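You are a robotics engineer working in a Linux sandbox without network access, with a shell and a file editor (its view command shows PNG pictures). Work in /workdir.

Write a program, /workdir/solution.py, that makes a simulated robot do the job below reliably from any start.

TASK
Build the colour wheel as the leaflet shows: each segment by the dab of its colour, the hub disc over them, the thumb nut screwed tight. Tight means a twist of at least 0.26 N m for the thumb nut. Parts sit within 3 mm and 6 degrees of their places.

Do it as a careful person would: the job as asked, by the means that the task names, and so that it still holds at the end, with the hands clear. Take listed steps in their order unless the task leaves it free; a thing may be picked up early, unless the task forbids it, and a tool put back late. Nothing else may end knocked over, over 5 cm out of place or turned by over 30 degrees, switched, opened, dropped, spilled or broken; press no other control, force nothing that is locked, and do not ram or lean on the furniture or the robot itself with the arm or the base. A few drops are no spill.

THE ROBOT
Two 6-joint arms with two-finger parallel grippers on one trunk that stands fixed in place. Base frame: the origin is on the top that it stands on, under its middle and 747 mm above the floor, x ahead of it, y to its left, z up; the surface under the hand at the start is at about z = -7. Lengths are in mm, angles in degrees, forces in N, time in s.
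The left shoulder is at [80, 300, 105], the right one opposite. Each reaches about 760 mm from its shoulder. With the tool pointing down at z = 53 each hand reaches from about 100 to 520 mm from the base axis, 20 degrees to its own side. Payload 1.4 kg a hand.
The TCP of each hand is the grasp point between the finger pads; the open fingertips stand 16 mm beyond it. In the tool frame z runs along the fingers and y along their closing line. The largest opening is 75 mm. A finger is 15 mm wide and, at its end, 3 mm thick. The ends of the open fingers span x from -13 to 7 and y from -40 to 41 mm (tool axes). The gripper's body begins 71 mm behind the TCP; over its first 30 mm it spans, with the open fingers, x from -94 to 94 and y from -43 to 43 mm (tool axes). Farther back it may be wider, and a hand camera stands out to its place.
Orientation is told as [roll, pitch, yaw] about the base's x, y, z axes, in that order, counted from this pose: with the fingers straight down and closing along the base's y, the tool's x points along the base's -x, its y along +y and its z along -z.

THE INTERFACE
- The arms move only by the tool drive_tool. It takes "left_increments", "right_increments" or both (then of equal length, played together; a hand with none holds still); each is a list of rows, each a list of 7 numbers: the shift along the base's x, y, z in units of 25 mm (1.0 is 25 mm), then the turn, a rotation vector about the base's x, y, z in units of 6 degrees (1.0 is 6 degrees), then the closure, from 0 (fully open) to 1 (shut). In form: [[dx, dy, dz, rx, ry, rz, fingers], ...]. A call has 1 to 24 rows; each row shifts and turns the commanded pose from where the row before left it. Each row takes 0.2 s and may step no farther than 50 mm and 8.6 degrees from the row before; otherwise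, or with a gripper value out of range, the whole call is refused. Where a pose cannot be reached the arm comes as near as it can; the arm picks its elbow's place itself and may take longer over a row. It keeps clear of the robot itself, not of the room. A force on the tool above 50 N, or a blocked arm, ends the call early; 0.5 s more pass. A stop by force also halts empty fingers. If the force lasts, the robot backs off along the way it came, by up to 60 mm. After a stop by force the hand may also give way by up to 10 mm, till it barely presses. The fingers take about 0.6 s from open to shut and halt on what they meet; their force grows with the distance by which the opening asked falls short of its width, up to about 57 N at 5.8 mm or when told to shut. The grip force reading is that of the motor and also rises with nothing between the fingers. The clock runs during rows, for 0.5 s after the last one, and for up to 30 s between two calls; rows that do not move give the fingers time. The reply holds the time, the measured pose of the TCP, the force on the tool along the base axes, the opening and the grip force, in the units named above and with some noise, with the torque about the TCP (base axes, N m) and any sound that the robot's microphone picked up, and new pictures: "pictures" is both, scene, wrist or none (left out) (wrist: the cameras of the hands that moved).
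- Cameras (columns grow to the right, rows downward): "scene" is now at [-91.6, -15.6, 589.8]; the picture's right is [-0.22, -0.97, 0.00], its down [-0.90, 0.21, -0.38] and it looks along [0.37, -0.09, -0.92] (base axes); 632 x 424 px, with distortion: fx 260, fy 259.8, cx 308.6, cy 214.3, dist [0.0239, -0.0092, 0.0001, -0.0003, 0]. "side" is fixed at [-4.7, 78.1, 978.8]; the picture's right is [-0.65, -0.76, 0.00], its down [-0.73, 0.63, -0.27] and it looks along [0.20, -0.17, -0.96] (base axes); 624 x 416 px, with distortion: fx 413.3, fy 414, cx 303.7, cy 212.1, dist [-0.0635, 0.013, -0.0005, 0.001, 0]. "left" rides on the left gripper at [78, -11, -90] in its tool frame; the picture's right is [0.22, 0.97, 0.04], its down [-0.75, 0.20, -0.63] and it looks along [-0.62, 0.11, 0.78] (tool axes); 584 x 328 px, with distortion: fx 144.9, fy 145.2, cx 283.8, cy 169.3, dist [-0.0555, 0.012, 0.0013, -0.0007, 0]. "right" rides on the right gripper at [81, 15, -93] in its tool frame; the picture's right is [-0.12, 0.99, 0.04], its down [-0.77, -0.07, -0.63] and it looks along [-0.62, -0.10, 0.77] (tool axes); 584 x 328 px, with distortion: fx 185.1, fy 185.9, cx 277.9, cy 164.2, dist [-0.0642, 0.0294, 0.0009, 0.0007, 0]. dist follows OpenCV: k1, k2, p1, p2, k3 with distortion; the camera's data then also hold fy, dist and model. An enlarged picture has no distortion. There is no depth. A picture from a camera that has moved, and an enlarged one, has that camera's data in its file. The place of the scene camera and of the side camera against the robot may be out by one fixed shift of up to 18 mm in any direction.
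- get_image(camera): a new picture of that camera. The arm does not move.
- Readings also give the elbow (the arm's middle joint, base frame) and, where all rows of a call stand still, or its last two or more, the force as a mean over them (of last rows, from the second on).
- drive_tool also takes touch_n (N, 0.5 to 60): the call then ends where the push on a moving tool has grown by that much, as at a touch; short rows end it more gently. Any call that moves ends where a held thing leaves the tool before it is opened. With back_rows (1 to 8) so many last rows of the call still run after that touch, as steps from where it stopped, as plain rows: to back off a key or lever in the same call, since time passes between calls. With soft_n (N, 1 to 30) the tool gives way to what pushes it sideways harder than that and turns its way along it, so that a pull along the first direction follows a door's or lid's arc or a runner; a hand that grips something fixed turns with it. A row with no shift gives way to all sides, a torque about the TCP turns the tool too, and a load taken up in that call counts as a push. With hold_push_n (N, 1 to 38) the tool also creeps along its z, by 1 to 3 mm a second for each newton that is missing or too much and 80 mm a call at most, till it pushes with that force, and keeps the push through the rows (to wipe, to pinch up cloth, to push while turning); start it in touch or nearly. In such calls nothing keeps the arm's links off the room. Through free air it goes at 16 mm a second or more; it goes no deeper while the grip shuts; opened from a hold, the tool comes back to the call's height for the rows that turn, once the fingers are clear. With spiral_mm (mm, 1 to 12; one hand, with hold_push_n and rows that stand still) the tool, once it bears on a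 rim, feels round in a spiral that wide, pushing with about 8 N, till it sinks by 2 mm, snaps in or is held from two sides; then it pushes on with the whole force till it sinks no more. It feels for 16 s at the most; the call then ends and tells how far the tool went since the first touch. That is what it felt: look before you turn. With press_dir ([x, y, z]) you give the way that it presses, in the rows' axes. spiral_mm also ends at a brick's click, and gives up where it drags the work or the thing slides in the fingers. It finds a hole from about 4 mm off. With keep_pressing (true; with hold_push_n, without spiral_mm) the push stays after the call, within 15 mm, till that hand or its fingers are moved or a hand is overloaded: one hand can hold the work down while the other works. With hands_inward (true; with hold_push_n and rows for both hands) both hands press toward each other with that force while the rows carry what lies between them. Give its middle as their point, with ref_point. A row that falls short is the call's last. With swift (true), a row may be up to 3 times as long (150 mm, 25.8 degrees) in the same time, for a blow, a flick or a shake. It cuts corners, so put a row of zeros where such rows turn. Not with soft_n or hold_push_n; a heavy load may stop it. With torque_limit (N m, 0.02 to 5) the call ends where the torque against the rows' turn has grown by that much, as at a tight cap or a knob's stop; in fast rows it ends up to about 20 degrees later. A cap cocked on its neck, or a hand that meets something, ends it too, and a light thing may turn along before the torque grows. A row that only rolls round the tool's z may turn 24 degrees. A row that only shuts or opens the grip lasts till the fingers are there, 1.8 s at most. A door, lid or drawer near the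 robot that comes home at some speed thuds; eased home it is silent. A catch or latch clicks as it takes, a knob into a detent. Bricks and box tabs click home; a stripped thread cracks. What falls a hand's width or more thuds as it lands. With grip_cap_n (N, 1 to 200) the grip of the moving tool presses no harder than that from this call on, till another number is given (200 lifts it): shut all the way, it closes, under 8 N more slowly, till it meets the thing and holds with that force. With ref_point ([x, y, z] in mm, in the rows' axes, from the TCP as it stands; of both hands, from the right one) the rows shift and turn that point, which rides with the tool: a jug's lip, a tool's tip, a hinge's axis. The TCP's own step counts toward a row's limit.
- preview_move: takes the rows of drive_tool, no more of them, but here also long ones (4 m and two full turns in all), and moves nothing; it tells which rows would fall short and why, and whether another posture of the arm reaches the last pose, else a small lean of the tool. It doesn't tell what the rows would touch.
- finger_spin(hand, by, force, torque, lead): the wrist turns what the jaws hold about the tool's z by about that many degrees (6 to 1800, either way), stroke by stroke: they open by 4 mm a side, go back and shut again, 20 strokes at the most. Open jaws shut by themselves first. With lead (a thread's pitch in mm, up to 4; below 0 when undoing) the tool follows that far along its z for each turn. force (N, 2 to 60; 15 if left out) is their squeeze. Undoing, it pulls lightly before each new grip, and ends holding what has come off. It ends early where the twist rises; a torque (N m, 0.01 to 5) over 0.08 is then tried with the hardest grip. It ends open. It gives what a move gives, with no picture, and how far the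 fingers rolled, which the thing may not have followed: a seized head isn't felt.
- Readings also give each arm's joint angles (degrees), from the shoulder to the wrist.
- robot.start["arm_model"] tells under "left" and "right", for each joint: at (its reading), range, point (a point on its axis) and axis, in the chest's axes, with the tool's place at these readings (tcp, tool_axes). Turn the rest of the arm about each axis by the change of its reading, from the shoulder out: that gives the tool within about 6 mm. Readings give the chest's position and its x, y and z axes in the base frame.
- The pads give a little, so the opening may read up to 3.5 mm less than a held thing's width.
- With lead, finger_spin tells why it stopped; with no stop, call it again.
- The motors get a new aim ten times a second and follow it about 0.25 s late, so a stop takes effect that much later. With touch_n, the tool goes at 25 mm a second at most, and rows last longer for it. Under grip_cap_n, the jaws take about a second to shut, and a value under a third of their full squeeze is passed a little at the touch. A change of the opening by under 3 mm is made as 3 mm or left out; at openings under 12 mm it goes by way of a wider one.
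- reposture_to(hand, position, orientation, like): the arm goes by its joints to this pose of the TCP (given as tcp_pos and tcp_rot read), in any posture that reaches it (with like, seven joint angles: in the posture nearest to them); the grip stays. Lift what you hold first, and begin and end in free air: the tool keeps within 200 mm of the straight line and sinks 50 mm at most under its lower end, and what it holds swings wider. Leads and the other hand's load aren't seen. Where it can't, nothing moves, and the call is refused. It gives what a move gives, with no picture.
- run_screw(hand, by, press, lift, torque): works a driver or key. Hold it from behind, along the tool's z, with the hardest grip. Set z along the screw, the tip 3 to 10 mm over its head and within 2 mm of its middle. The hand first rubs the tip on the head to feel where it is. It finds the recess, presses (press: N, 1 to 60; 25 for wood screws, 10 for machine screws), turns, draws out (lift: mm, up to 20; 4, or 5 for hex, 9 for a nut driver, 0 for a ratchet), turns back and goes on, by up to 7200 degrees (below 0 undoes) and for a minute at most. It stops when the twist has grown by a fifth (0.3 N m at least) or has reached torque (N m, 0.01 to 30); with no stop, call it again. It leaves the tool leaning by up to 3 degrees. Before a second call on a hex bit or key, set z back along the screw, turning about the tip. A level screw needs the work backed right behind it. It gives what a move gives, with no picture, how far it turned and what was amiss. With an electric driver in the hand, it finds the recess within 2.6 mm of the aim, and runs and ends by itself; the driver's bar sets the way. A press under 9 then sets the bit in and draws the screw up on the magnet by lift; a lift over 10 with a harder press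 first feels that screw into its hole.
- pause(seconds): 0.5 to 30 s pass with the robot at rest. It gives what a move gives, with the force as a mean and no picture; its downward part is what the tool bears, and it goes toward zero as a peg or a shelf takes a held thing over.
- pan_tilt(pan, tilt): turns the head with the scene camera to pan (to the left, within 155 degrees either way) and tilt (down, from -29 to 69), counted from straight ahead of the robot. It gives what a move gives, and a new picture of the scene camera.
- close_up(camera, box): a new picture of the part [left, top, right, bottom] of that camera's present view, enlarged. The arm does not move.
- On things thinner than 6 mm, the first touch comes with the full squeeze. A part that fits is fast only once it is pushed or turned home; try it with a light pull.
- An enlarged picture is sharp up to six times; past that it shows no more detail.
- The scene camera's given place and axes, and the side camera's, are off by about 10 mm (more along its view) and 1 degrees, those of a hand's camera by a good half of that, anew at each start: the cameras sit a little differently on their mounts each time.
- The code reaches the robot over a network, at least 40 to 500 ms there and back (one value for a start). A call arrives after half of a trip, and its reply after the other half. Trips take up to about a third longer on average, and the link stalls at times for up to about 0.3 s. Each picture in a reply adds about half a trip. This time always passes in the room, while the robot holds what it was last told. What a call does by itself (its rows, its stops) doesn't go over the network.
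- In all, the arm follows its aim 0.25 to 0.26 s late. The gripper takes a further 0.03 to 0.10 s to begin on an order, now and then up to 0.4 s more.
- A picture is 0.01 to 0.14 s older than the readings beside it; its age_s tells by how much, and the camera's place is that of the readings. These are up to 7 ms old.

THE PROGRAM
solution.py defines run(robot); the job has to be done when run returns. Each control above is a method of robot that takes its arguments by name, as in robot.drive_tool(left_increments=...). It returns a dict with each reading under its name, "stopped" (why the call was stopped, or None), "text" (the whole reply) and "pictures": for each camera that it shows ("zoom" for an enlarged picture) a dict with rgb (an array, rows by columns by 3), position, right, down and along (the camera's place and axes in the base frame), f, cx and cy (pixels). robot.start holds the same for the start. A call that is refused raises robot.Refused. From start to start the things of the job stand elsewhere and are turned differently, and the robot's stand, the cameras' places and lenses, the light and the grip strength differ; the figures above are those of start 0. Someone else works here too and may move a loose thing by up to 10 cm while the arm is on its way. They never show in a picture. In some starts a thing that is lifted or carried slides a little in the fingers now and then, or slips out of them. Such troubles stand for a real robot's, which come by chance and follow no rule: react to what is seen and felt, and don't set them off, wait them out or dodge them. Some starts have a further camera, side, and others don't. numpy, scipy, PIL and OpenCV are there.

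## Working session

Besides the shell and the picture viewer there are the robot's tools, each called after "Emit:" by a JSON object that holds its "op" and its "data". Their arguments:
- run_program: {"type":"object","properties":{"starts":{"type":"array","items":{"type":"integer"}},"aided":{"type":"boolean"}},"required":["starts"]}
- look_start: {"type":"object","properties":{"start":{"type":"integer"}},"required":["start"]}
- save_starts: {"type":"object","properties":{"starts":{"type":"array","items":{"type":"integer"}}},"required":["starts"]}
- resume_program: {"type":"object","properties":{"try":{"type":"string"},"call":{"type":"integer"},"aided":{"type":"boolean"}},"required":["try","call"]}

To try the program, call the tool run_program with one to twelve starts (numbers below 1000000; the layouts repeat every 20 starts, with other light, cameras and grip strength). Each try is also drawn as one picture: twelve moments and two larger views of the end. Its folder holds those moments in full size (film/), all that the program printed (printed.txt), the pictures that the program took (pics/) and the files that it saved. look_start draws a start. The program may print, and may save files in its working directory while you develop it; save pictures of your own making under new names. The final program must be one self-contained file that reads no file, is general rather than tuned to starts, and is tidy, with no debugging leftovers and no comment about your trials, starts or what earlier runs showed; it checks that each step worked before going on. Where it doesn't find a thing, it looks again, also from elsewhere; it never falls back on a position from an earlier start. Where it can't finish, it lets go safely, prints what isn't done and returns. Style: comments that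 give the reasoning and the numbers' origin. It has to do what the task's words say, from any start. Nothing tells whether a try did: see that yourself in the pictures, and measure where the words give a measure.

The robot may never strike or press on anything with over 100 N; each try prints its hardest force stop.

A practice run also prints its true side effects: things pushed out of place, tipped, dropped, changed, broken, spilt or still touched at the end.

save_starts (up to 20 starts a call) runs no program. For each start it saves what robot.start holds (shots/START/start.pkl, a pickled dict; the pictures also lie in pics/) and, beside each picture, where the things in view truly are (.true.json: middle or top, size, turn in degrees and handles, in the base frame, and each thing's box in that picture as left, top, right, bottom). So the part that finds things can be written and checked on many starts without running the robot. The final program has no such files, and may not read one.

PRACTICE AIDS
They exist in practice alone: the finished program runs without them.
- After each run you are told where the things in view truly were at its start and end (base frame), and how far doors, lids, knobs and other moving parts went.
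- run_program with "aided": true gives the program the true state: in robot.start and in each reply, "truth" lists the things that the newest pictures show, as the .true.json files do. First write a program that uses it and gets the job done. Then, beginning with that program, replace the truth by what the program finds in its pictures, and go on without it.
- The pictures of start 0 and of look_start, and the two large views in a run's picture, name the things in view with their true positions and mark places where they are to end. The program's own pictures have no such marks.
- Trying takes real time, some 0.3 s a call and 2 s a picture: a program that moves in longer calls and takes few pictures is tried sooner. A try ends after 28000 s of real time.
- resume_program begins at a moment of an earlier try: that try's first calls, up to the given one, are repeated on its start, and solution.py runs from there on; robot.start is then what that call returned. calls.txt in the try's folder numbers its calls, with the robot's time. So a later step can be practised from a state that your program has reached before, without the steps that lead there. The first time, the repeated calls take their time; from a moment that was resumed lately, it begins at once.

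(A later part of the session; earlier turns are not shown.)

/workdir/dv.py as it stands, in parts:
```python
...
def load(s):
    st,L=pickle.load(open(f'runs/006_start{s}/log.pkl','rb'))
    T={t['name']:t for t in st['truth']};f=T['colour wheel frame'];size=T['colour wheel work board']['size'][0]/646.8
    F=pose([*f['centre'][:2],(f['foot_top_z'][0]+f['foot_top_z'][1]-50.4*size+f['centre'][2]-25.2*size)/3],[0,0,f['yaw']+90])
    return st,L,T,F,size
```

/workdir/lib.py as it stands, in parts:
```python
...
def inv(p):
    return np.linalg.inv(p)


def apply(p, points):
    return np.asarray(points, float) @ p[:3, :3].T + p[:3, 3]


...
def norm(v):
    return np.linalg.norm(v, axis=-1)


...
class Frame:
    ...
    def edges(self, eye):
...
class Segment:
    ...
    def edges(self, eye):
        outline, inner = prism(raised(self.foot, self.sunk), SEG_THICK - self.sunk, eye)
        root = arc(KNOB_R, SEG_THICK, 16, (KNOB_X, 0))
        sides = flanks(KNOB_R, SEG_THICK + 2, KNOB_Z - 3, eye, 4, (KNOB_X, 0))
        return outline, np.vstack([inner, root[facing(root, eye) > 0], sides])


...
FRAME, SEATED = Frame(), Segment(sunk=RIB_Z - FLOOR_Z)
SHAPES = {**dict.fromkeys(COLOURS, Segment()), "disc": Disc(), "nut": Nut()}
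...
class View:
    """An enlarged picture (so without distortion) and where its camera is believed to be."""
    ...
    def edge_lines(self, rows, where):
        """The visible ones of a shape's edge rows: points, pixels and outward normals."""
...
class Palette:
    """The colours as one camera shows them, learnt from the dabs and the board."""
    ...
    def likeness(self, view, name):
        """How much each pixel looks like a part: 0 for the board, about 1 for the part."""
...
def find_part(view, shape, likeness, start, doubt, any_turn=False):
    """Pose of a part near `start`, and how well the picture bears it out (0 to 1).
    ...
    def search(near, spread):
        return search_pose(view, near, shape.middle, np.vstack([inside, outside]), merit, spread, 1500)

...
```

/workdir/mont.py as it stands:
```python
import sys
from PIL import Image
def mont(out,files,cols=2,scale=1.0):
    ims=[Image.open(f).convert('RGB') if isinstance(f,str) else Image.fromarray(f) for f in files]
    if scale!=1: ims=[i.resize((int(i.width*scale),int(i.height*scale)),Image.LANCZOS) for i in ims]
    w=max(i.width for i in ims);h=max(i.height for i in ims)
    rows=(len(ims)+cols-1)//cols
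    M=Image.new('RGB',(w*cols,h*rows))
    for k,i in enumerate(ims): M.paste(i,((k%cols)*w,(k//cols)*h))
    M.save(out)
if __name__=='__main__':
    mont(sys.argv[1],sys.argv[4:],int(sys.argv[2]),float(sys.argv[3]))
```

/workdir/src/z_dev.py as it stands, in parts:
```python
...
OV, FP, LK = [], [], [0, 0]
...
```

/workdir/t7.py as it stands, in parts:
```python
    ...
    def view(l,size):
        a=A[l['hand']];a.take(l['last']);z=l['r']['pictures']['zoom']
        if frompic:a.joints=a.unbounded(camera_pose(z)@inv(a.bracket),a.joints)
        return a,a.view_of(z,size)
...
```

```bash
cd /workdir && cat ov.py; awk -F'[][]' '$2>=143 && $2<=222' runs/010_start10/trace.txt | cut -c1-190 | grep -v "^\[[0-9]*\] park" | head -120
```

```text
import pickle,sys,cv2,re
from mont import mont
# ov.py run lo hi [regex] [cols] [scale]
a=sys.argv;O=pickle.load(open(f'runs/{a[1]}/ov.pkl','rb'))
ims=[cv2.imdecode(j,1)[...,::-1].copy() for n,t,j in O if int(a[2])<=n<=int(a[3]) and re.search(a[4] if len(a)>4 else '',t)]
mont('/tmp/a.png',ims[:24],int(a[5]) if len(a)>5 else 3,float(a[6]) if len(a)>6 else .8)
[143]    move r 4 [-1.   1.4  3.4] [0.7 0.5 0.3] F [-0.7 -0.4  2.3] T [-6 -1  2] op 12.0 33.6 q46 [67. 87.] True
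[143] DOWN 0.3
[143] DOWN 0.3
[143] DOWN 0.3
[143] release blue right
[144]    move r 0 F [ 0.9 -1.1  0.8] T [1 1 0] op 28.1 0.0 q46 [67. 87.] True
[145]    move r 1 [ 2.2  0.4 -8.7] [-0.1  0.1 -0.2] F [-1.7 -0.3 -1. ] T [ 1  0 -1] op 28.1 0.2 q46 [75. 87.] True
[146]    move r 2 [-1.6  0.2  4.7] [-0.3 -0.9 -0.3] F [ 0.2  1.5 -0.9] T [-2 -6 -5] op 28.1 0.0 q46 [ 85. -18.] True
[146] is_seated blue
[147]   frame 0.99 [-0.1 -0.2 -0. ][-0.   0.1 -0. ]
[147]   part Segment 0.92 [-0.5  1.4 18.7][ -1.4  -3.6 121. ] from start [-1.4  0.2  2. ] [ 1.9 -2.6  1.1]
[147] SEAT blue 1.28 0.92
[147] is_seated -> True
[147] fit_part purple
[147] survey purple
[148]   part Segment 0.99 [-50.2 228.1   0.4][ -0.    0.1 -92.8] from start [15.2  9.6  0.4] [ -0.    0.1 -94.8]
[149]   part Segment 0.00 [79.  86.4 -1.9][  -0.2   -0.1 -152. ] from start [-17.2   1.3  -1.8] [  -0.2   -0.1 -154. ]
[149]   part Segment 0.00 [ 2.7 92.9 44.3][ 15.2  34.6 -44.8] from start [-3.6 -1.1 -7.4] [ 15.9  34.5 -46.8]
[149] pick purple left
[150]    move l 2 [ 1.3 -0.9  4.3] [-0.1  0.4  0.2] F [-1.7  1.1  0.2] T [ 3 -4  3] op 34.2 0.0 q46 [ 75. -50.] True
[151]   part Segment 0.95 [-50.4 223.6  -7.3][  0.1   0.1 -92.7] from start [ -1.6 -21.1  -7.3] [  0.1   0.1 -94.7]
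[152]    move l 2 [-1.3 -0.2  1.7] [-0.3  0.  -0.1] F [ 0.4 -0.6  0.2] T [ 2 -4 -1] op 34.2 0.0 q46 [ 59. -49.] True
[153]   part Segment 0.94 [-51.7 227.2   2.4][  0.5   0.7 -92.8] from start [-1.2  3.4  9. ] [ 0.7  0.1 -0.1]
[153] TROUBLE in pick the purple is no longer where it was
[153] release purple left
[154]    move l 0 F [1.4 0.  0.7] T [ 2  0 -1] op 28.1 0.0 q46 [ 59. -49.] True
[155]    move l 1 [ 0.5 -2.3 -4.2] [ 0.2  0.1 -0.1] F [-0.7  0.7 -1.1] T [-1 -1 -1] op 28.1 0.0 q46 [ 69. -48.] True
[156]    move l 2 [-0.6  3.1  1.6] [ 1.2 -1.4  0.3] F [ 0.3 -0.6 -1.2] T [ 5 -3  2] op 28.1 0.0 q46 [ 85. -16.] True
[156] is_seated purple
[157]   frame 0.99 [-0.1 -0.2 -0. ][-0.  0. -0.]
[157]   part Segment 0.00 [-10.1  -3.3   7.2][10.   7.  61.9] from start [-10.1  -3.4 -10.6] [ 5.4 10.3  2.1]
[157] SEAT purple 18.67 0.0
[157] is_seated -> False
[157] survey purple
[158]   part Segment 0.99 [-50.3 228.1   0.5][ -0.    0.1 -92.8] from start [15.2  9.6  0.5] [ -0.    0.1 -94.8]
[159]   part Segment 0.00 [80.3 86.8 -4.2][  -0.2   -0.3 -151.7] from start [-15.7   1.5  -4. ] [  -0.2   -0.3 -153.7]
[159]   part Segment 0.00 [-0.1 88.3 44. ][  0.8  34.1 -36.1] from start [-0.5 -1.6 -3.6] [  1.4  34.1 -38.1]
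[159] pick purple left
[160]    move l 2 [ 1.4 -2.9  0.2] [-0.1  0.3  0.4] F [-0.8 -0.1  0.5] T [0 2 0] op 34.2 0.0 q46 [ 74. -49.] True
[161]   part Segment 0.95 [-50.5 224.   -6.5][  0.1   0.1 -92.6] from start [ -1.9 -20.7  -6.6] [  0.1   0.1 -94.7]
[162]    move l 2 [-1.8  0.6  2.8] [-0.4  0.1  0. ] F [0.2 0.2 1.3] T [ 0  1 -1] op 34.2 0.1 q46 [ 60. -49.] True
[163]   part Segment 1.00 [-51.7 227.6   2.7][  0.6   0.8 -92.8] from start [-1.1  3.4  8.5] [ 0.8  0.1 -0.1]
[163] TROUBLE in pick the purple is no longer where it was
[163] release purple left
[164]    move l 0 F [ 0.5  0.7 -0.3] T [1 0 1] op 28.1 0.0 q46 [ 60. -48.] True
[165]    move l 1 [ 0.3  0.3 -4.1] [ 0.1  0.2 -0.1] F [ 0.3  0.3 -0.8] T [-3  0  3] op 28.1 0.1 q46 [ 70. -48.] True
[166]    move l 2 [-0.4  0.3  0.9] [ 1.2 -1.6 -0. ] F [-1.2 -1.4 -1.7] T [ 2 -4  1] op 28.1 0.0 q46 [ 85. -15.] True
[166] is_seated purple
[167]   frame 0.99 [-0.1 -0.2 -0.1][-0.  0. -0.]
[167]   part Segment 0.00 [-13.3  -3.1  10.5][ 3.6  6.5 58.2] from start [-11.2  -3.9  -9.7] [ 0.2  7.  -1.7]
[167] SEAT purple 18.2 0.0
[167] is_seated -> False
[167] survey purple
[168]   part Segment 0.96 [-50.3 228.1   0.5][ -0.    0.1 -92.8] from start [15.2  9.5  0.4] [ -0.    0.1 -94.8]
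[169]   part Segment 0.00 [80.3 87.3 -4.4][  -0.3   -0.4 -150.2] from start [-15.1   0.8  -4.2] [  -0.3   -0.4 -152.2]
[169]   part Segment 0.00 [-1.1 89.3 45.9][ -3.4  32.2 -38. ] from start [-1.7 -2.1  1. ] [ -2.8  32.4 -39.9]
[169] pick purple left
[170]    move l 2 [ 3.1 -0.3  3.5] [-0.2  0.1  0.5] F [ 0.  -0.3 -0.1] T [3 1 1] op 34.2 0.1 q46 [ 74. -50.] True
[171]   part Segment 0.95 [-50.6 223.4  -7. ][  0.1   0.1 -92.7] from start [ -1.7 -21.1  -7.1] [  0.1   0.1 -94.7]
[172]    move l 2 [-0.2  1.1 -1. ] [-0.1  0.1  0. ] F [ 2.3 -0.5  3. ] T [ 0 -2  4] op 34.2 0.0 q46 [ 59. -49.] True
[173]   part Segment 1.00 [-51.8 226.9   2.4][  0.5   0.7 -92.9] from start [-1.2  3.4  8.8] [ 0.7  0.1 -0.2]
[173] TROUBLE in pick the purple is no longer where it was
[173] release purple left
[174]    move l 0 F [1.3 0.6 0.5] T [1 2 4] op 28.1 0.1 q46 [ 59. -49.] True
[175]    move l 1 [-2.   0.7 -4.7] [ 0.3  0.2 -0. ] F [ 0.2  0.6 -1. ] T [-6 -2 -2] op 28.1 0.1 q46 [ 69. -48.] True
[176]    move l 2 [ 0.2 -0.6  1.2] [ 1.2 -1.6 -0.1] F [-0.9 -1.1 -1.7] T [1 4 3] op 28.1 0.1 q46 [ 85. -15.] True
[176] is_seated purple
[177]   frame 0.99 [-0.1 -0.2 -0.1][-0.  0. -0.]
[177]   part Segment 0.00 [-11.7  -2.9   7.8][ 7.   4.1 59.1] from start [-10.2  -4.   -9.3] [ 4.1  6.5 -0.8]
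[177] SEAT purple 16.97 0.0
[177] is_seated -> False
[177] survey purple
[178]   part Segment 0.99 [-50.6 228.2   0.1][ -0.    0.1 -92.7] from start [15.8  9.8  0.1] [ -0.    0.1 -94.8]
[179]   part Segment 0.00 [50.6 98.9 -1.6][ -0.3  -0.2 -77.5] from start [  8.9 -12.4  -1.3] [ -0.3  -0.2 -79.5]
[179]   part Segment 0.00 [ 0.4 89.8 44.6][  7.4  33.9 -39.8] from start [-2.2 -2.  -4.4] [  8.   33.8 -41.8]
[179] pick purple left
[180]    move l 2 [ 1.5  1.1 -0.6] [0.1 0.3 0.4] F [ 0.7 -1.1  0.7] T [-2  3 -3] op 34.2 0.0 q46 [ 74. -50.] True
[181]   part Segment 0.95 [-51.2 222.9  -7.1][  0.1   0.1 -92.8] from start [ -1.8 -21.5  -7.1] [  0.1   0.1 -94.8]
[182]    move l 2 [ 0.4 -2.7  2.1] [-0.3  0.1 -0. ] F [0.7 0.4 0.7] T [ 1  1 -1] op 34.2 0.0 q46 [ 59. -48.] True
[183]   part Segment 0.90 [-50.4 223.1  -0.9][  1.    0.9 -93. ] from start [ 0.7 -0.   5.2] [ 1.1 -0.2 -0.2]
[184]    move l 1 [-0.3 -1.1  0.1] [-0.2 -0.2  0. ] F [-0.9  0.   0.6] T [ 4  2 -3] op 34.2 0.1 q46 [ 59. -48.] True
[185]    move l 1 [-0.4 -0.6  0. ] [-0.1  0.1  0.1] F [0.  0.3 0.3] T [-2  3  2] op 34.2 0.1 q46 [ 59. -48.] True
[186]    move l 1 [-0.3 -0.6  0.2] [-0.2  0.   0.2] F [0.3 0.  0.3] T [0 1 4] op 34.2 0.1 q46 [ 59. -48.] True
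[187]    move l 1 [-0.7 -0.8  0.2] [-0.  -0.1 -0.2] F [ 0.9 -0.8  1.6] T [-7  0 -2] op 34.2 0.0 q46 [ 59. -48.] True
[188]    move l 0 F [-0.4  1.2  2.1] T [-3  8  2] op 12.0 33.2 q46 [ 59. -48.] True
[189]    move l 2 [ 1.6  1.7 -5.4] [ 0.7 -0.1 -0.2] F [ 0.2  0.3 -1. ] T [ 1 -2  1] op 12.0 33.1 q46 [ 73. -49.] True
[189] place_segment purple left
[190]    move l 1 [-0.5  1.7  2.6] [ 0.2 -0.1  0.1] F [ 0.3  1.4 -0.6] T [ 0 -1 -3] op 12.0 33.6 q46 [77. 96.] True
[191]   part Segment 0.80 held [ 1.9 -0.1 16.3] from start [ 1.7 -0.  -0.1] [-0.  -0.   0.3]
[191]   frame 1.00 [-2.6  0.  -1.2][ 0.2  0.2 -0.2]
[192]    move l 1 [-0.  -1.2  2.8] [-0.2  0.2  0. ] F [ 0.   0.1 -0.2] T [0 2 0] op 12.0 33.1 q46 [74. 99.] True
[193]   part Segment 0.85 held [ 2.9 -0.  15.7] from start [ 1.  -0.  -0.5] [-0.  -0.7 -0.4]
[193]   frame 1.00 [-2.1  0.2 -1.3][ 0.3  0.1 -0.2]
[194]    move l 1 [-1.5  0.1 -1.6] [ 0.2  0.1 -0. ] F [ 0.5 -0.6  0.7] T [4 4 4] op 12.0 33.0 q46 [72. 99.] True
[195]    move l 1 [-0.6 -0.4  0.2] [ 0.2 -0.1  0.1] F [0.3 0.4 0.2] T [ 0  1 -2] op 12.0 33.4 q46 [72. 99.] True
[196]    move l 1 [-0.2  0.4 -0.6] [-0.   0.1  0. ] F [1.2 0.3 0.9] T [-1  3  4] op 12.0 33.4 q46 [72. 98.] True
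[197]    move l 4 [0.9 1.1 1.9] [-0.  -0.2  0.1] F [ 0.7 -0.8  1.1] T [-1  8  5] op 12.0 33.3 q46 [66. 96.] True
[197] DOWN -1.1
[197] DOWN -1.1
[197] DOWN -1.1
[197] release purple left
[198]    move l 0 F [-0.3 -0.3  0.3] T [-1  1  3] op 28.1 0.0 q46 [66. 96.] True
[199]    move l 1 [ 1.2 -0.4 -6.6] [ 0.1  0.2 -0. ] F [-0.1  1.  -1.4] T [-2 -3  2] op 28.1 0.1 q46 [75. 96.] True
[200]    move l 2 [-1.3 -3.3  3.6] [ 0.5 -1.2  0.2] F [-0.9 -0.7 -1.9] T [ 1 -2  1] op 28.1 0.0 q46 [ 86. -14.] True
[200] is_seated purple
[201]   frame 0.99 [-0.1 -0.2 -0.1][-0.  0. -0.]
[201]   part Segment 0.92 [-0.  -0.  17.3][-0.4  0.5 59.8] from start [-0.2 -0.4 -0.1] [-0.5  0.2 -0.2]
[201] SEAT purple 0.54 0.92
[201] is_seated -> True
[201] fit_part disc
[201] survey disc
[202]   part Disc 0.78 [110.1 253.7   6.6][   0.     0.1 -152.8] from start [-1.  -0.3 -0. ] [   0.     0.1 -154.8]
[203]   part Disc 0.00 [-8.3 33.9  9.2][-0.4  0.1 56.2] from start [-9.  21.5  2.6] [-0.4  0.1 54.2]
[203]   part Disc 0.00 [-23.2  31.5  33.6][ -7.7   9.7 -11.4] from start [-15.3  19.9  14. ] [ -7.5   9.8 -13.4]
[203] pick disc left
[204]    move l 2 [0.9 2.  2.2] [-0.5 -0.4 -0.2] F [-1.5  0.6 -2.4] T [-5  0 -2] op 72.7 0.1 q46 [77. -3.] True
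[205]   part Disc 0.83 [105.4 255.3   4.8][  0.   -0.1 -13.6] from start [ 3.2  0.2 -1.8] [  0.   -0.1 -15.7]
[206]    move l 2 [1.6 1.  0.4] [-0.1  0.1 -0.2] F [ 1.5 -0.3  1.2] T [1 4 2] op 72.7 0.0 q46 [65. -2.] True
[207]   part Disc 0.77 [105.6 254.3   5.2][   0.1    0.2 -152.8] from start [ 0.1 -1.   0.4] [0.1 0.1 0. ]
[208]    move l 1 [-1.   0.1 -0.8] [-0.2  0.2 -0.1] F [ 0.8 -0.3  0.7] T [ 1 -1  3] op 72.7 0.1 q46 [64. -2.] True
```

```bash
cd /workdir && rm -f /tmp/a.png && python ov.py 010_start10 151 153 Segment 2 1.0; awk -F'[][]' '$2>=208 && $2<=224' runs/010_start10/trace.txt | cut -c1-190
```

```text
[208]    move l 1 [-1.   0.1 -0.8] [-0.2  0.2 -0.1] F [ 0.8 -0.3  0.7] T [ 1 -1  3] op 72.7 0.1 q46 [64. -2.] True
[209]    move l 1 [-0.2 -0.4 -0.7] [ 0.2 -0.2 -0. ] F [ 2.6 -0.7  0.6] T [-4  7  0] op 72.7 0.1 q46 [63. -2.] True
[210]    move l 0 F [-0.1  0.4  0.4] T [ 1 -1 -1] op 48.9 34.9 q46 [63. -2.] True
[211]    move l 2 [-1.   0.9 -5.3] [ 0.4  0.1 -0.1] F [-1.5  0.2 -0.9] T [ 1 -2 -1] op 48.9 34.6 q46 [74. -2.] True
[211] place_disc disc left
[211] onto_stud disc left
[212]    move l 1 [1.2 1.6 5.2] [-0.4  0.1  0.1] F [-2.9  4.5 -2.9] T [-1 -2  4] op 48.9 35.5 q46 [82.  0.] True
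[213]   part Disc 0.30 held [-1.5  0.  16.2] from start [-0.2  0.   0.5] [-0.   0.4  0. ]
[213] TROUBLE in onto_stud the disc is not to be made out in the hand
[213] TROUBLE in place_disc the disc is not to be made out in the hand
[213] release disc left
[214]    move l 0 F [-0.2  0.  -0.7] T [ 1 -2  1] op 66.8 0.0 q46 [82.  0.] True
[215]    move l 1 [-0.3 -1.  -3.9] [-4.5 -3.1 -0.1] F [-1.   1.7 -1.5] T [-1 -3 -2] op 66.8 0.0 q46 [84.  0.] True
[215] park left
[216]    move l 2 [ 1.7 -1.1  2.4] [ 0.7 -1.4  0.3] F [-1.  -0.5 -4.4] T [ 4 -6  7] op 66.8 0.1 q46 [ 85. -15.] True
[216] is_seated disc
[217]   frame 0.99 [-0.  -0.2 -0.1][-0.  0. -0.]
[217]   part Disc 0.00 [12.1 -0.1 39.2][-8.4 -7.2  3. ] from start [11.6  0.3 10.4] [-8.6 -6.9  3.1]
[217] SEAT disc 18.81 0.0
[217] is_seated -> False
[217] survey disc
[218]   part Disc 0.22 [52.6 -1.6  6.9][-0.   0.  76.8] from start [ 8.8 -1.7  0.3] [-0.   0.  74.7]
[218]   part Disc 0.82 [30.9 -2.2 25.3][ -0.8  26.4 -11.3] from start [-2.1 -2.3  5.4] [ -0.3  26.4 -13.2]
[219]   part Disc 0.20 [52.4 -0.8  6.8][  0.    0.  -15.4] from start [ 8.7 -1.1  0.2] [  0.    0.  -17.4]
[219]   part Disc 0.08 [33.3 -2.2 22.2][19.3 20.1 76.5] from start [ 0.3 -2.6  2.3] [19.6 19.7 74.5]
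[219] pick disc right
[220]    move r 2 [0.7 0.2 5.6] [ 3.4 -2.7 -1.6] F [-2.1 -1.5 -1.9] T [ 3 -6  2] op 72.7 0.0 q46 [85. -1.] True
[221]   part Disc 0.00 [25.3  9.9  7.3][  -0.    -0.  -124.3] from start [1.4 1.7 0.7] [  -0.    -0.  -126.3]
[221]   part Disc 0.37 [20.5  3.  30.6][ -26.4   11.3 -140.7] from start [ 0.8 -0.9 10.8] [ -26.4   11.9 -142.7]
[221] TROUBLE in pick the disc is no longer where it was
[221] release disc right
[222]    move r 0 F [0.9 0.3 0.5] T [-1  2 -1] op 66.6 0.0 q46 [85. -1.] True
[223]    move r 1 [ 0.1 -0.3 -8.5] [ 4.5 -5.  -2. ] F [-0.2  0.1 -0.8] T [-2 -2  5] op 66.6 0.0 q46 [84.  1.] True
[223] park right
[224]    move r 2 [ 3.3 -2.6  0.8] [ 0.1 -1.3 -0.2] F [ 1.3 -0.8  2.6] T [6 0 1] op 66.6 0.0 q46 [ 84. -19.] True
[224] is_seated disc
```

View /tmp/a.png

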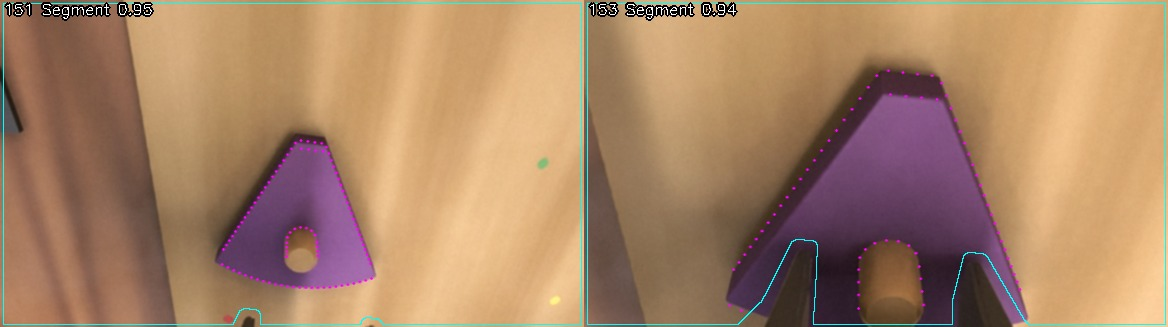

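```bash
cd /workdir && cat > ovm.py <<'E'
import pickle,sys,cv2,re
from mont import mont
# ovm.py cols scale run:lo-hi:regex ...
a=sys.argv;ims=[]
for s in a[3:]:
    r,n,*x=s.split(':');lo,hi=(n.split('-')*2)[:2]
    for k,t,j in pickle.load(open(f'runs/{r}/ov.pkl','rb')):
        if int(lo)<=k<=int(hi) and re.search(x[0] if x else '',t):
            im=cv2.imdecode(j,1)[...,::-1].copy();cv2.putText(im,r[4:],(3,32),0,.5,(255,255,255),1);ims.append(im)
mont('/tmp/a.png',ims[:24],int(a[1]),float(a[2]))
E
rm -f /tmp/a.png; python ovm.py 3 0.8 010_start10:213:Disc 010_start10:207:Disc 010_start4:115-119:Seg 010_start9:100-102:Seg 010_start2:193-197:Nut; awk -F'[][]' '$2>=113 && $2<=127' runs/010_start4/trace.txt | grep -E "part|TROUB" | cut -c1-190;  awk -F'[][]' '$2>=97 && $2<=110' runs/010_start9/trace.txt | grep -E "part|TROUB"| cut -c1-190;  awk -F'[][]' '$2>=191 && $2<=205' runs/010_start2/trace.txt | grep -E "part|TROUB"| cut -c1-190
```

```text
[113]   part Segment 0.80 [-0.5 -0.3 17.1][   1.5   -2.5 -119.5] from start [-0.4  0.3 -0.1] [-1.2 -2.1  0.5]
[113] fit_part green
[114]   part Segment 0.00 [-60.1 -15.4  -1.8][  0.5   0.1 148.4] from start [-19.7  12.1  -1.5] [  0.5   0.1 148.4]
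[114]   part Segment 0.00 [-139.8  -39.2  -11.7][38.2 -0.4 47.1] from start [ -7.8 -12.3 -21.5] [38.2 -0.4 47.1]
[115]   part Segment 1.00 [  -4.3 -212.6   -0.4][  0.1  -0.1 154.3] from start [  8.  -22.   -0.3] [  0.1  -0.1 154.3]
[117]   part Segment 1.00 [  -4.1 -212.9    0.7][  0.    0.3 154.5] from start [22.1  8.8  0.7] [  0.    0.3 154.5]
[119]   part Segment 0.00 [ -16.2 -227.7   25.4][  1.5   0.4 135.1] from start [-2.2 -1.1 25.6] [  0.2   1.1 -19.4]
[119] TROUBLE in pick the green is no longer where it was
[123]   part Segment 0.00 [-6.8  9.9 14.7][   8.2   22.8 -172.9] from start [-6.8  2.9 -8.3] [15.  -5.4  5.5]
[124]   part Segment 0.00 [-58.5 -15.9  -4.4][  0.3   0.5 148.6] from start [-18.2  11.4  -4.3] [  0.3   0.5 148.6]
[124]   part Segment 0.00 [-138.   -45.8    6. ][37.3 11.1 51.7] from start [ -7.9 -12.4 -11.2] [37.3 11.1 51.8]
[125]   part Segment 1.00 [  81.7 -216.5   -0.1][  0.1  -0.2 154.7] from start [  9.5 -20.7  -0.1] [  0.1  -0.2 154.7]
[127]   part Segment 1.00 [  81.8 -216.5    1.5][ -0.1   0.3 154.8] from start [21.6  8.4  1.3] [ -0.1   0.3 154.8]
[97]   part Segment 0.99 [ 18.1 306.4   0.7][   0.     0.1 -155. ] from start [ 5.8 19.4  0.7] [   0.     0.1 -158.5]
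[98]   part Segment 0.00 [-95.7  18.7   2.7][  0.    0.5 -37.6] from start [ 23.5 -16.1   2.3] [  0.    0.5 -41.1]
[98]   part Segment 0.00 [-110.3   -9.8   38.1][-39.6  34.4  12.4] from start [ 25.9  -4.1 -15.3] [-38.5  35.6   9.2]
[100]   part Segment 1.00 [ 13.7 308.   -1.8][  -0.3    0.2 -155.2] from start [19.7 -9.1 -1.7] [  -0.3    0.2 -158.7]
[102]   part Segment 0.00 [ 43.1 284.3   7.4][  -0.6   -0.4 -148.1] from start [ 30.5 -31.    9.5] [-0.4  0.2  7.1]
[102] TROUBLE in pick the green is no longer where it was
[106]   part Segment 0.00 [-10.6  -7.   18.2][ -6.8  30.7 172.5] from start [-10.    0.5  -3.8] [-20.4  -3.2  -4.7]
[107]   part Segment 0.99 [ 76.3 252.5   0.5][  -0.     0.1 -154.3] from start [ 6.8 18.5  0.5] [  -0.     0.1 -157.8]
[108]   part Segment 0.00 [-59.5 -10.2  -3.6][  0.1   0.2 146. ] from start [-19.5  16.2  -3.6] [  0.1   0.2 142.5]
[108]   part Segment 0.00 [-112.2   -8.5   44.5][-39.9  38.4   9.2] from start [ 23.1  -6.4 -11. ] [-38.6  39.6   6. ]
[110]   part Segment 1.00 [ 73.3 253.5  -2.1][  -0.1    0.1 -154.6] from start [20.1 -9.5 -2. ] [  -0.1    0.1 -158.1]
[193]   part Disc 0.98 [ 0.1 -0.7 28.3][ 0.1 -0.5 -0.1] from start [-0.5  0.1 -0.2] [ 0.1 -0.5  0. ]
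[193] fit_part nut
[194]   part Nut 0.00 [105.4 246.   -3.8][ 0.1  0.5 82. ] from start [ 6.4 -1.4 -3.8] [ 0.1  0.5 79.7]
[194]   part Nut 0.30 [ 80.3 235.4  14.6][  1.6   0.8 122.2] from start [-1.6 -1.2 -4.7] [  1.6   0.8 119.9]
[195]   part Nut 1.00 [  94.2 -241.8    0.1][0.  0.1 6.9] from start [ 5.9 -2.7  0.1] [0.  0.1 4.6]
[197]   part Nut 0.13 [  96.8 -240.2    0.8][  -0.2   -0.  -162.1] from start [-1.5 -1.9  0.8] [  -0.2   -0.  -164.4]
[197]   part Nut 0.09 [  85.3 -242.    20.8][ -1.   -0.1 -84.4] from start [-1.4 -1.3  1.5] [ -1.   -0.1 -86.7]
[197] TROUBLE in pick the nut is no longer where it was
[201]   part Nut 0.00 [-12.1   1.3  30.1][-9.1 12.2 -5.4] from start [-9.5  4.3 -7.4] [-8.5 12.6 -5.3]
[202]   part Nut 0.00 [105.3 246.6  -3.8][ 0.2  0.5 48.6] from start [ 6.3 -0.8 -3.8] [ 0.2  0.5 46.3]
[202]   part Nut 0.28 [ 77.1 240.   16.9][  9.6   0.6 128.7] from start [-3.4  2.8 -2.5] [  9.6   0.4 126.5]
[203]   part Nut 1.00 [  94.2 -241.8    0.2][ -0.    0.1 -87.4] from start [ 6.  -3.5  0.2] [ -0.    0.1 -89.7]
[205]   part Nut 0.98 [  97.8 -240.1   -0.7][  0.1   0.2 130.8] from start [-0.8 -1.5 -0.7] [  0.1   0.2 128.5]
```

View /tmp/a.png

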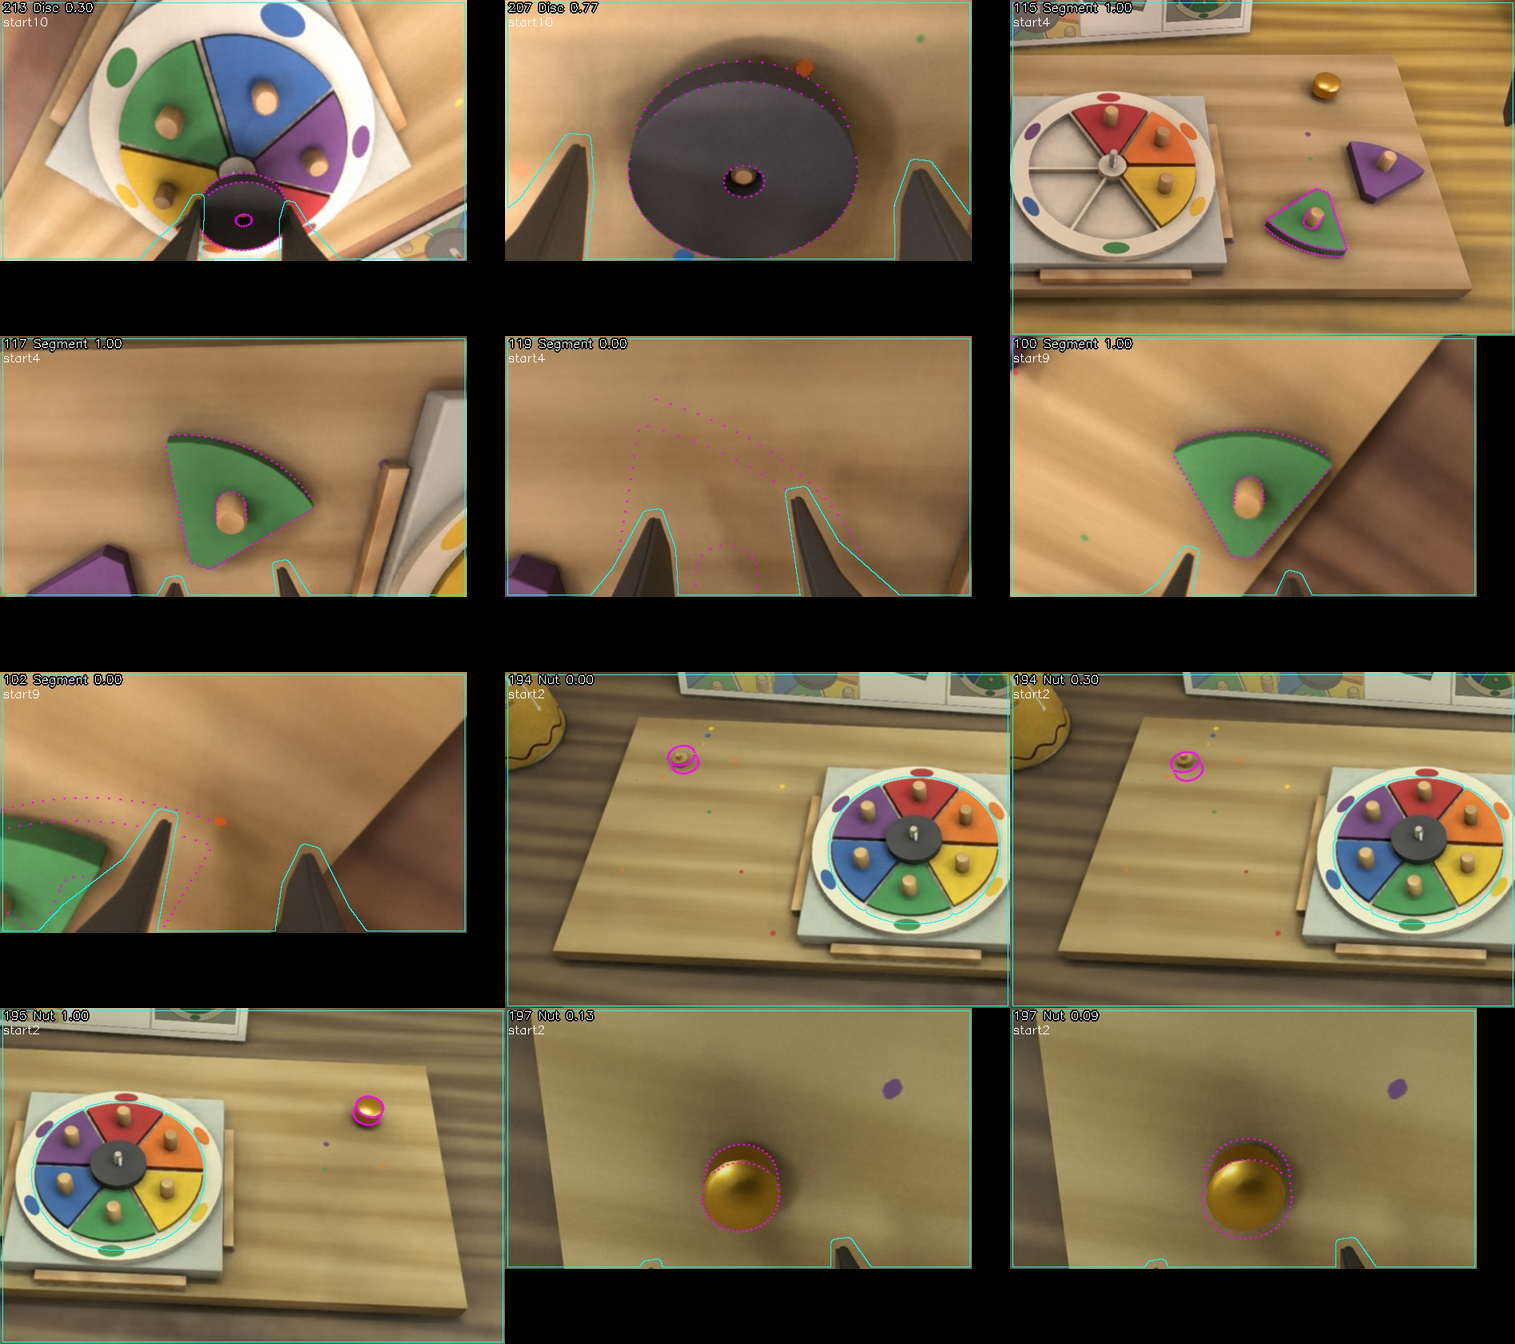

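```bash
cd /workdir && cat mont.py && cat > rf.py <<'E'
import pickle,glob,numpy as np,cv2
import lib as L
from lib import *
np.set_printoptions(precision=2,suppress=True,linewidth=200)
_c={}
def load(run):
    if run not in _c:
        _c.clear()
        st,log=pickle.load(open(f'runs/{run}/log.pkl','rb'));_c[run]=(st,log,pickle.load(open(f'runs/{run}/fp.pkl','rb')))
    return _c[run]
def case(run,f):
    st,log,_=load(run)
    pic=log[f['n']-1][2]['pictures']['zoom']
    v=View(pic,f['place'],f['size']);v.clear=np.unpackbits(f['clear'])[:v.clear.size].reshape(v.clear.shape).astype(np.float32)
    p=Palette();p.samples=f['pal']
    shape=SEATED if f['sunk'] else SHAPES[f['name']]
    return v,shape,p,log[f['n']-1][1]['camera']
def kind(f,cam):
    d=tuple(f['a'][0])
    if cam=='scene': return 'seat' if len(f['a'])==1 else 'survey' if d[3]<1 else 'survey2'
    if np.linalg.norm(f['place'][:3,3])<150: return 'held'
    return 'near' if len(f['a'])==1 else 'hover' if d[3]<1 else 'hover2'
def overlay(view, shape, where, text='', im=None):
    im = np.clip(view.rgb if im is None else im, 0, 255).astype(np.uint8).copy()
    e = cv2.morphologyEx((view.clear > .5).astype(np.uint8), cv2.MORPH_GRADIENT, np.ones((2, 2))) > 0; im[e] = (0, 255, 255)
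    rows = np.vstack(shape.edges(apply(inv(where), view.place[:3, 3]) / view.size))
    for u in view.edge_lines(rows, where)[1]: cv2.circle(im, tuple(np.round(u * 16).astype(int).tolist()), 12, (255, 0, 255), -1, cv2.LINE_AA, 4)
    cv2.putText(im, text, (3, 14), 0, .5, (0, 0, 0), 3); cv2.putText(im, text, (3, 14), 0, .5, (255, 255, 255), 1)
    return im
E
cat > s1.py <<'E'
from rf import *
import sys,collections
S=collections.defaultdict(list)
for d in sorted(glob.glob(f'runs/{sys.argv[1]}_*')):
    run=d[5:];st,log,FP=load(run)
    for f in FP:
        cam=log[f['n']-1][1]['camera'];k=kind(f,cam);nm=f['name'] if f['name'] in('disc','nut') else 'seg'
        w,s=f['out']
        S[k,nm].append((s,run[9:],f['n'],f['name'],apply(w,SHAPES[f['name']].handle*f['size'])))
for k in sorted(S):
    if k[0] in('survey','survey2','hover2'):continue
    v=sorted(S[k],key=lambda x:x[0]);print(k,len(v),'median %.2f'%np.median([x[0] for x in v]),' '.join(f'{x[0]:.2f}({x[1]}:{x[2]} {x[3][:3]})' for x in v[:7]))
    if k[0]=='held':
        h=np.array([x[4] for x in v]);print('    ',h.mean(0),h.std(0),h.min(0),h.max(0))
E
python s1.py 010
cat > s2.py <<'E'
from rf import *
from mont import mont
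import sys
ims=[]
for a in sys.argv[1:]:
    run,n=a.split(':');f=[f for f in load(run)[2] if f['n']==int(n)][0]
    v,sh,p,cam=case(run,f);lk=p.likeness(v,f['name']);w,s=find_part(v,sh,lk,f['start'],*f['a'],**f['k'])
    print(a,s,f['out'][1],{k:x[0].round() for k,x in f['pal'].items() if k in('ring','board','orange','yellow')})
    ims+=[overlay(v,sh,w,f'{a} {s:.2f}'),np.repeat((lk*100).clip(0,255).astype(np.uint8)[...,None],3,2)]
mont('/tmp/a.png',ims,2,.8)
E
rm /tmp/a.png; python s2.py 010_start10:213 010_start2:197
```

```text
import sys
from PIL import Image
def mont(out,files,cols=2,scale=1.0):
    ims=[Image.open(f).convert('RGB') if isinstance(f,str) else Image.fromarray(f) for f in files]
    if scale!=1: ims=[i.resize((int(i.width*scale),int(i.height*scale)),Image.LANCZOS) for i in ims]
    w=max(i.width for i in ims);h=max(i.height for i in ims)
    rows=(len(ims)+cols-1)//cols
    M=Image.new('RGB',(w*cols,h*rows))
    for k,i in enumerate(ims): M.paste(i,((k%cols)*w,(k//cols)*h))
    M.save(out)
if __name__=='__main__':
    mont(sys.argv[1],sys.argv[4:],int(sys.argv[2]),float(sys.argv[3]))
('held', 'disc') 17 median 0.95 0.30(10:213 dis) 0.80(2:181 dis) 0.81(13:192 dis) 0.87(18:181 dis) 0.90(9:188 dis) 0.93(4:210 dis) 0.95(13:194 dis)
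     [-0.48 -0.02 16.16] [0.86 0.1  0.47] [-1.68 -0.26 15.58] [ 0.98  0.1  16.9 ]
('held', 'nut') 16 median 1.00 0.93(1:210 nut) 0.93(9:214 nut) 0.94(4:234 nut) 0.96(18:209 nut) 0.96(1:208 nut) 0.97(19:214 nut) 0.97(4:232 nut)
     [-0.61 -0.07 16.17] [0.97 0.05 0.71] [-2.03 -0.18 15.28] [ 0.86  0.01 17.65]
('held', 'seg') 128 median 0.98 0.75(13:167 pur) 0.80(10:191 pur) 0.85(10:193 pur) 0.86(17:114 gre) 0.87(10:68 ora) 0.87(13:123 gre) 0.88(4:105 yel)
     [-0.83 -0.03 15.44] [1.18 0.16 0.98] [-3.57 -0.46 13.68] [ 3.18  0.33 19.82]
('hover', 'disc') 16 median 0.97 0.00(10:221 dis) 0.00(10:247 dis) 0.02(10:229 dis) 0.02(10:239 dis) 0.12(10:231 dis) 0.83(1:171 dis) 0.83(10:205 dis)
('hover', 'nut') 9 median 0.98 0.13(2:197 nut) 0.94(19:202 nut) 0.94(9:204 nut) 0.96(4:223 nut) 0.98(17:201 nut) 0.98(18:197 nut) 0.98(2:205 nut)
('hover', 'seg') 74 median 1.00 0.93(19:153 pur) 0.94(4:35 red) 0.95(4:82 yel) 0.95(10:151 pur) 0.95(10:161 pur) 0.95(10:171 pur) 0.95(10:181 pur)
('near', 'disc') 9 median 0.98 0.77(10:207 dis) 0.78(1:173 dis) 0.88(13:184 dis) 0.92(18:173 dis) 0.98(17:175 dis) 0.98(19:179 dis) 1.00(2:172 dis)
('near', 'nut') 8 median 0.96 0.93(18:199 nut) 0.93(9:206 nut) 0.94(13:209 nut) 0.95(4:225 nut) 0.98(2:207 nut) 0.98(1:200 nut) 0.98(17:203 nut)
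('near', 'seg') 71 median 1.00 0.00(4:119 gre) 0.00(9:102 gre) 0.86(19:155 pur) 0.90(10:183 pur) 0.92(6:185 blu) 0.94(10:153 pur) 0.94(10:58 ora)
('seat', 'disc') 13 median 0.87 0.00(10:217 dis) 0.00(10:225 dis) 0.00(10:235 dis) 0.00(10:243 dis) 0.00(10:251 dis) 0.85(13:203 dis) 0.87(1:194 dis)
('seat', 'nut') 9 median 0.94 0.00(2:201 nut) 0.91(13:296 nut) 0.93(18:296 nut) 0.93(9:290 nut) 0.94(19:310 nut) 0.94(2:309 nut) 0.94(4:312 nut)
('seat', 'seg') 71 median 0.92 0.00(10:157 pur) 0.00(10:167 pur) 0.00(10:177 pur) 0.00(4:123 gre) 0.00(6:216 pur) 0.00(6:231 pur) 0.00(6:246 pur)
010_start10:213 0.29545454545454547 0.29545454545454547 {'orange': array([253., 172., 110.], dtype=float32), 'yellow': array([254., 215.,  85.], dtype=float32), 'ring': array([254., 254., 245.], dtype=float32), 'board': array([247., 200., 146.], dtype=float32)}
010_start2:197 0.12962962962962962 0.12962962962962962 {'orange': array([201., 117.,  52.], dtype=float32), 'yellow': array([183., 158.,  49.], dtype=float32), 'ring': array([192., 190., 159.], dtype=float32), 'board': array([155., 135.,  90.], dtype=float32)}
```

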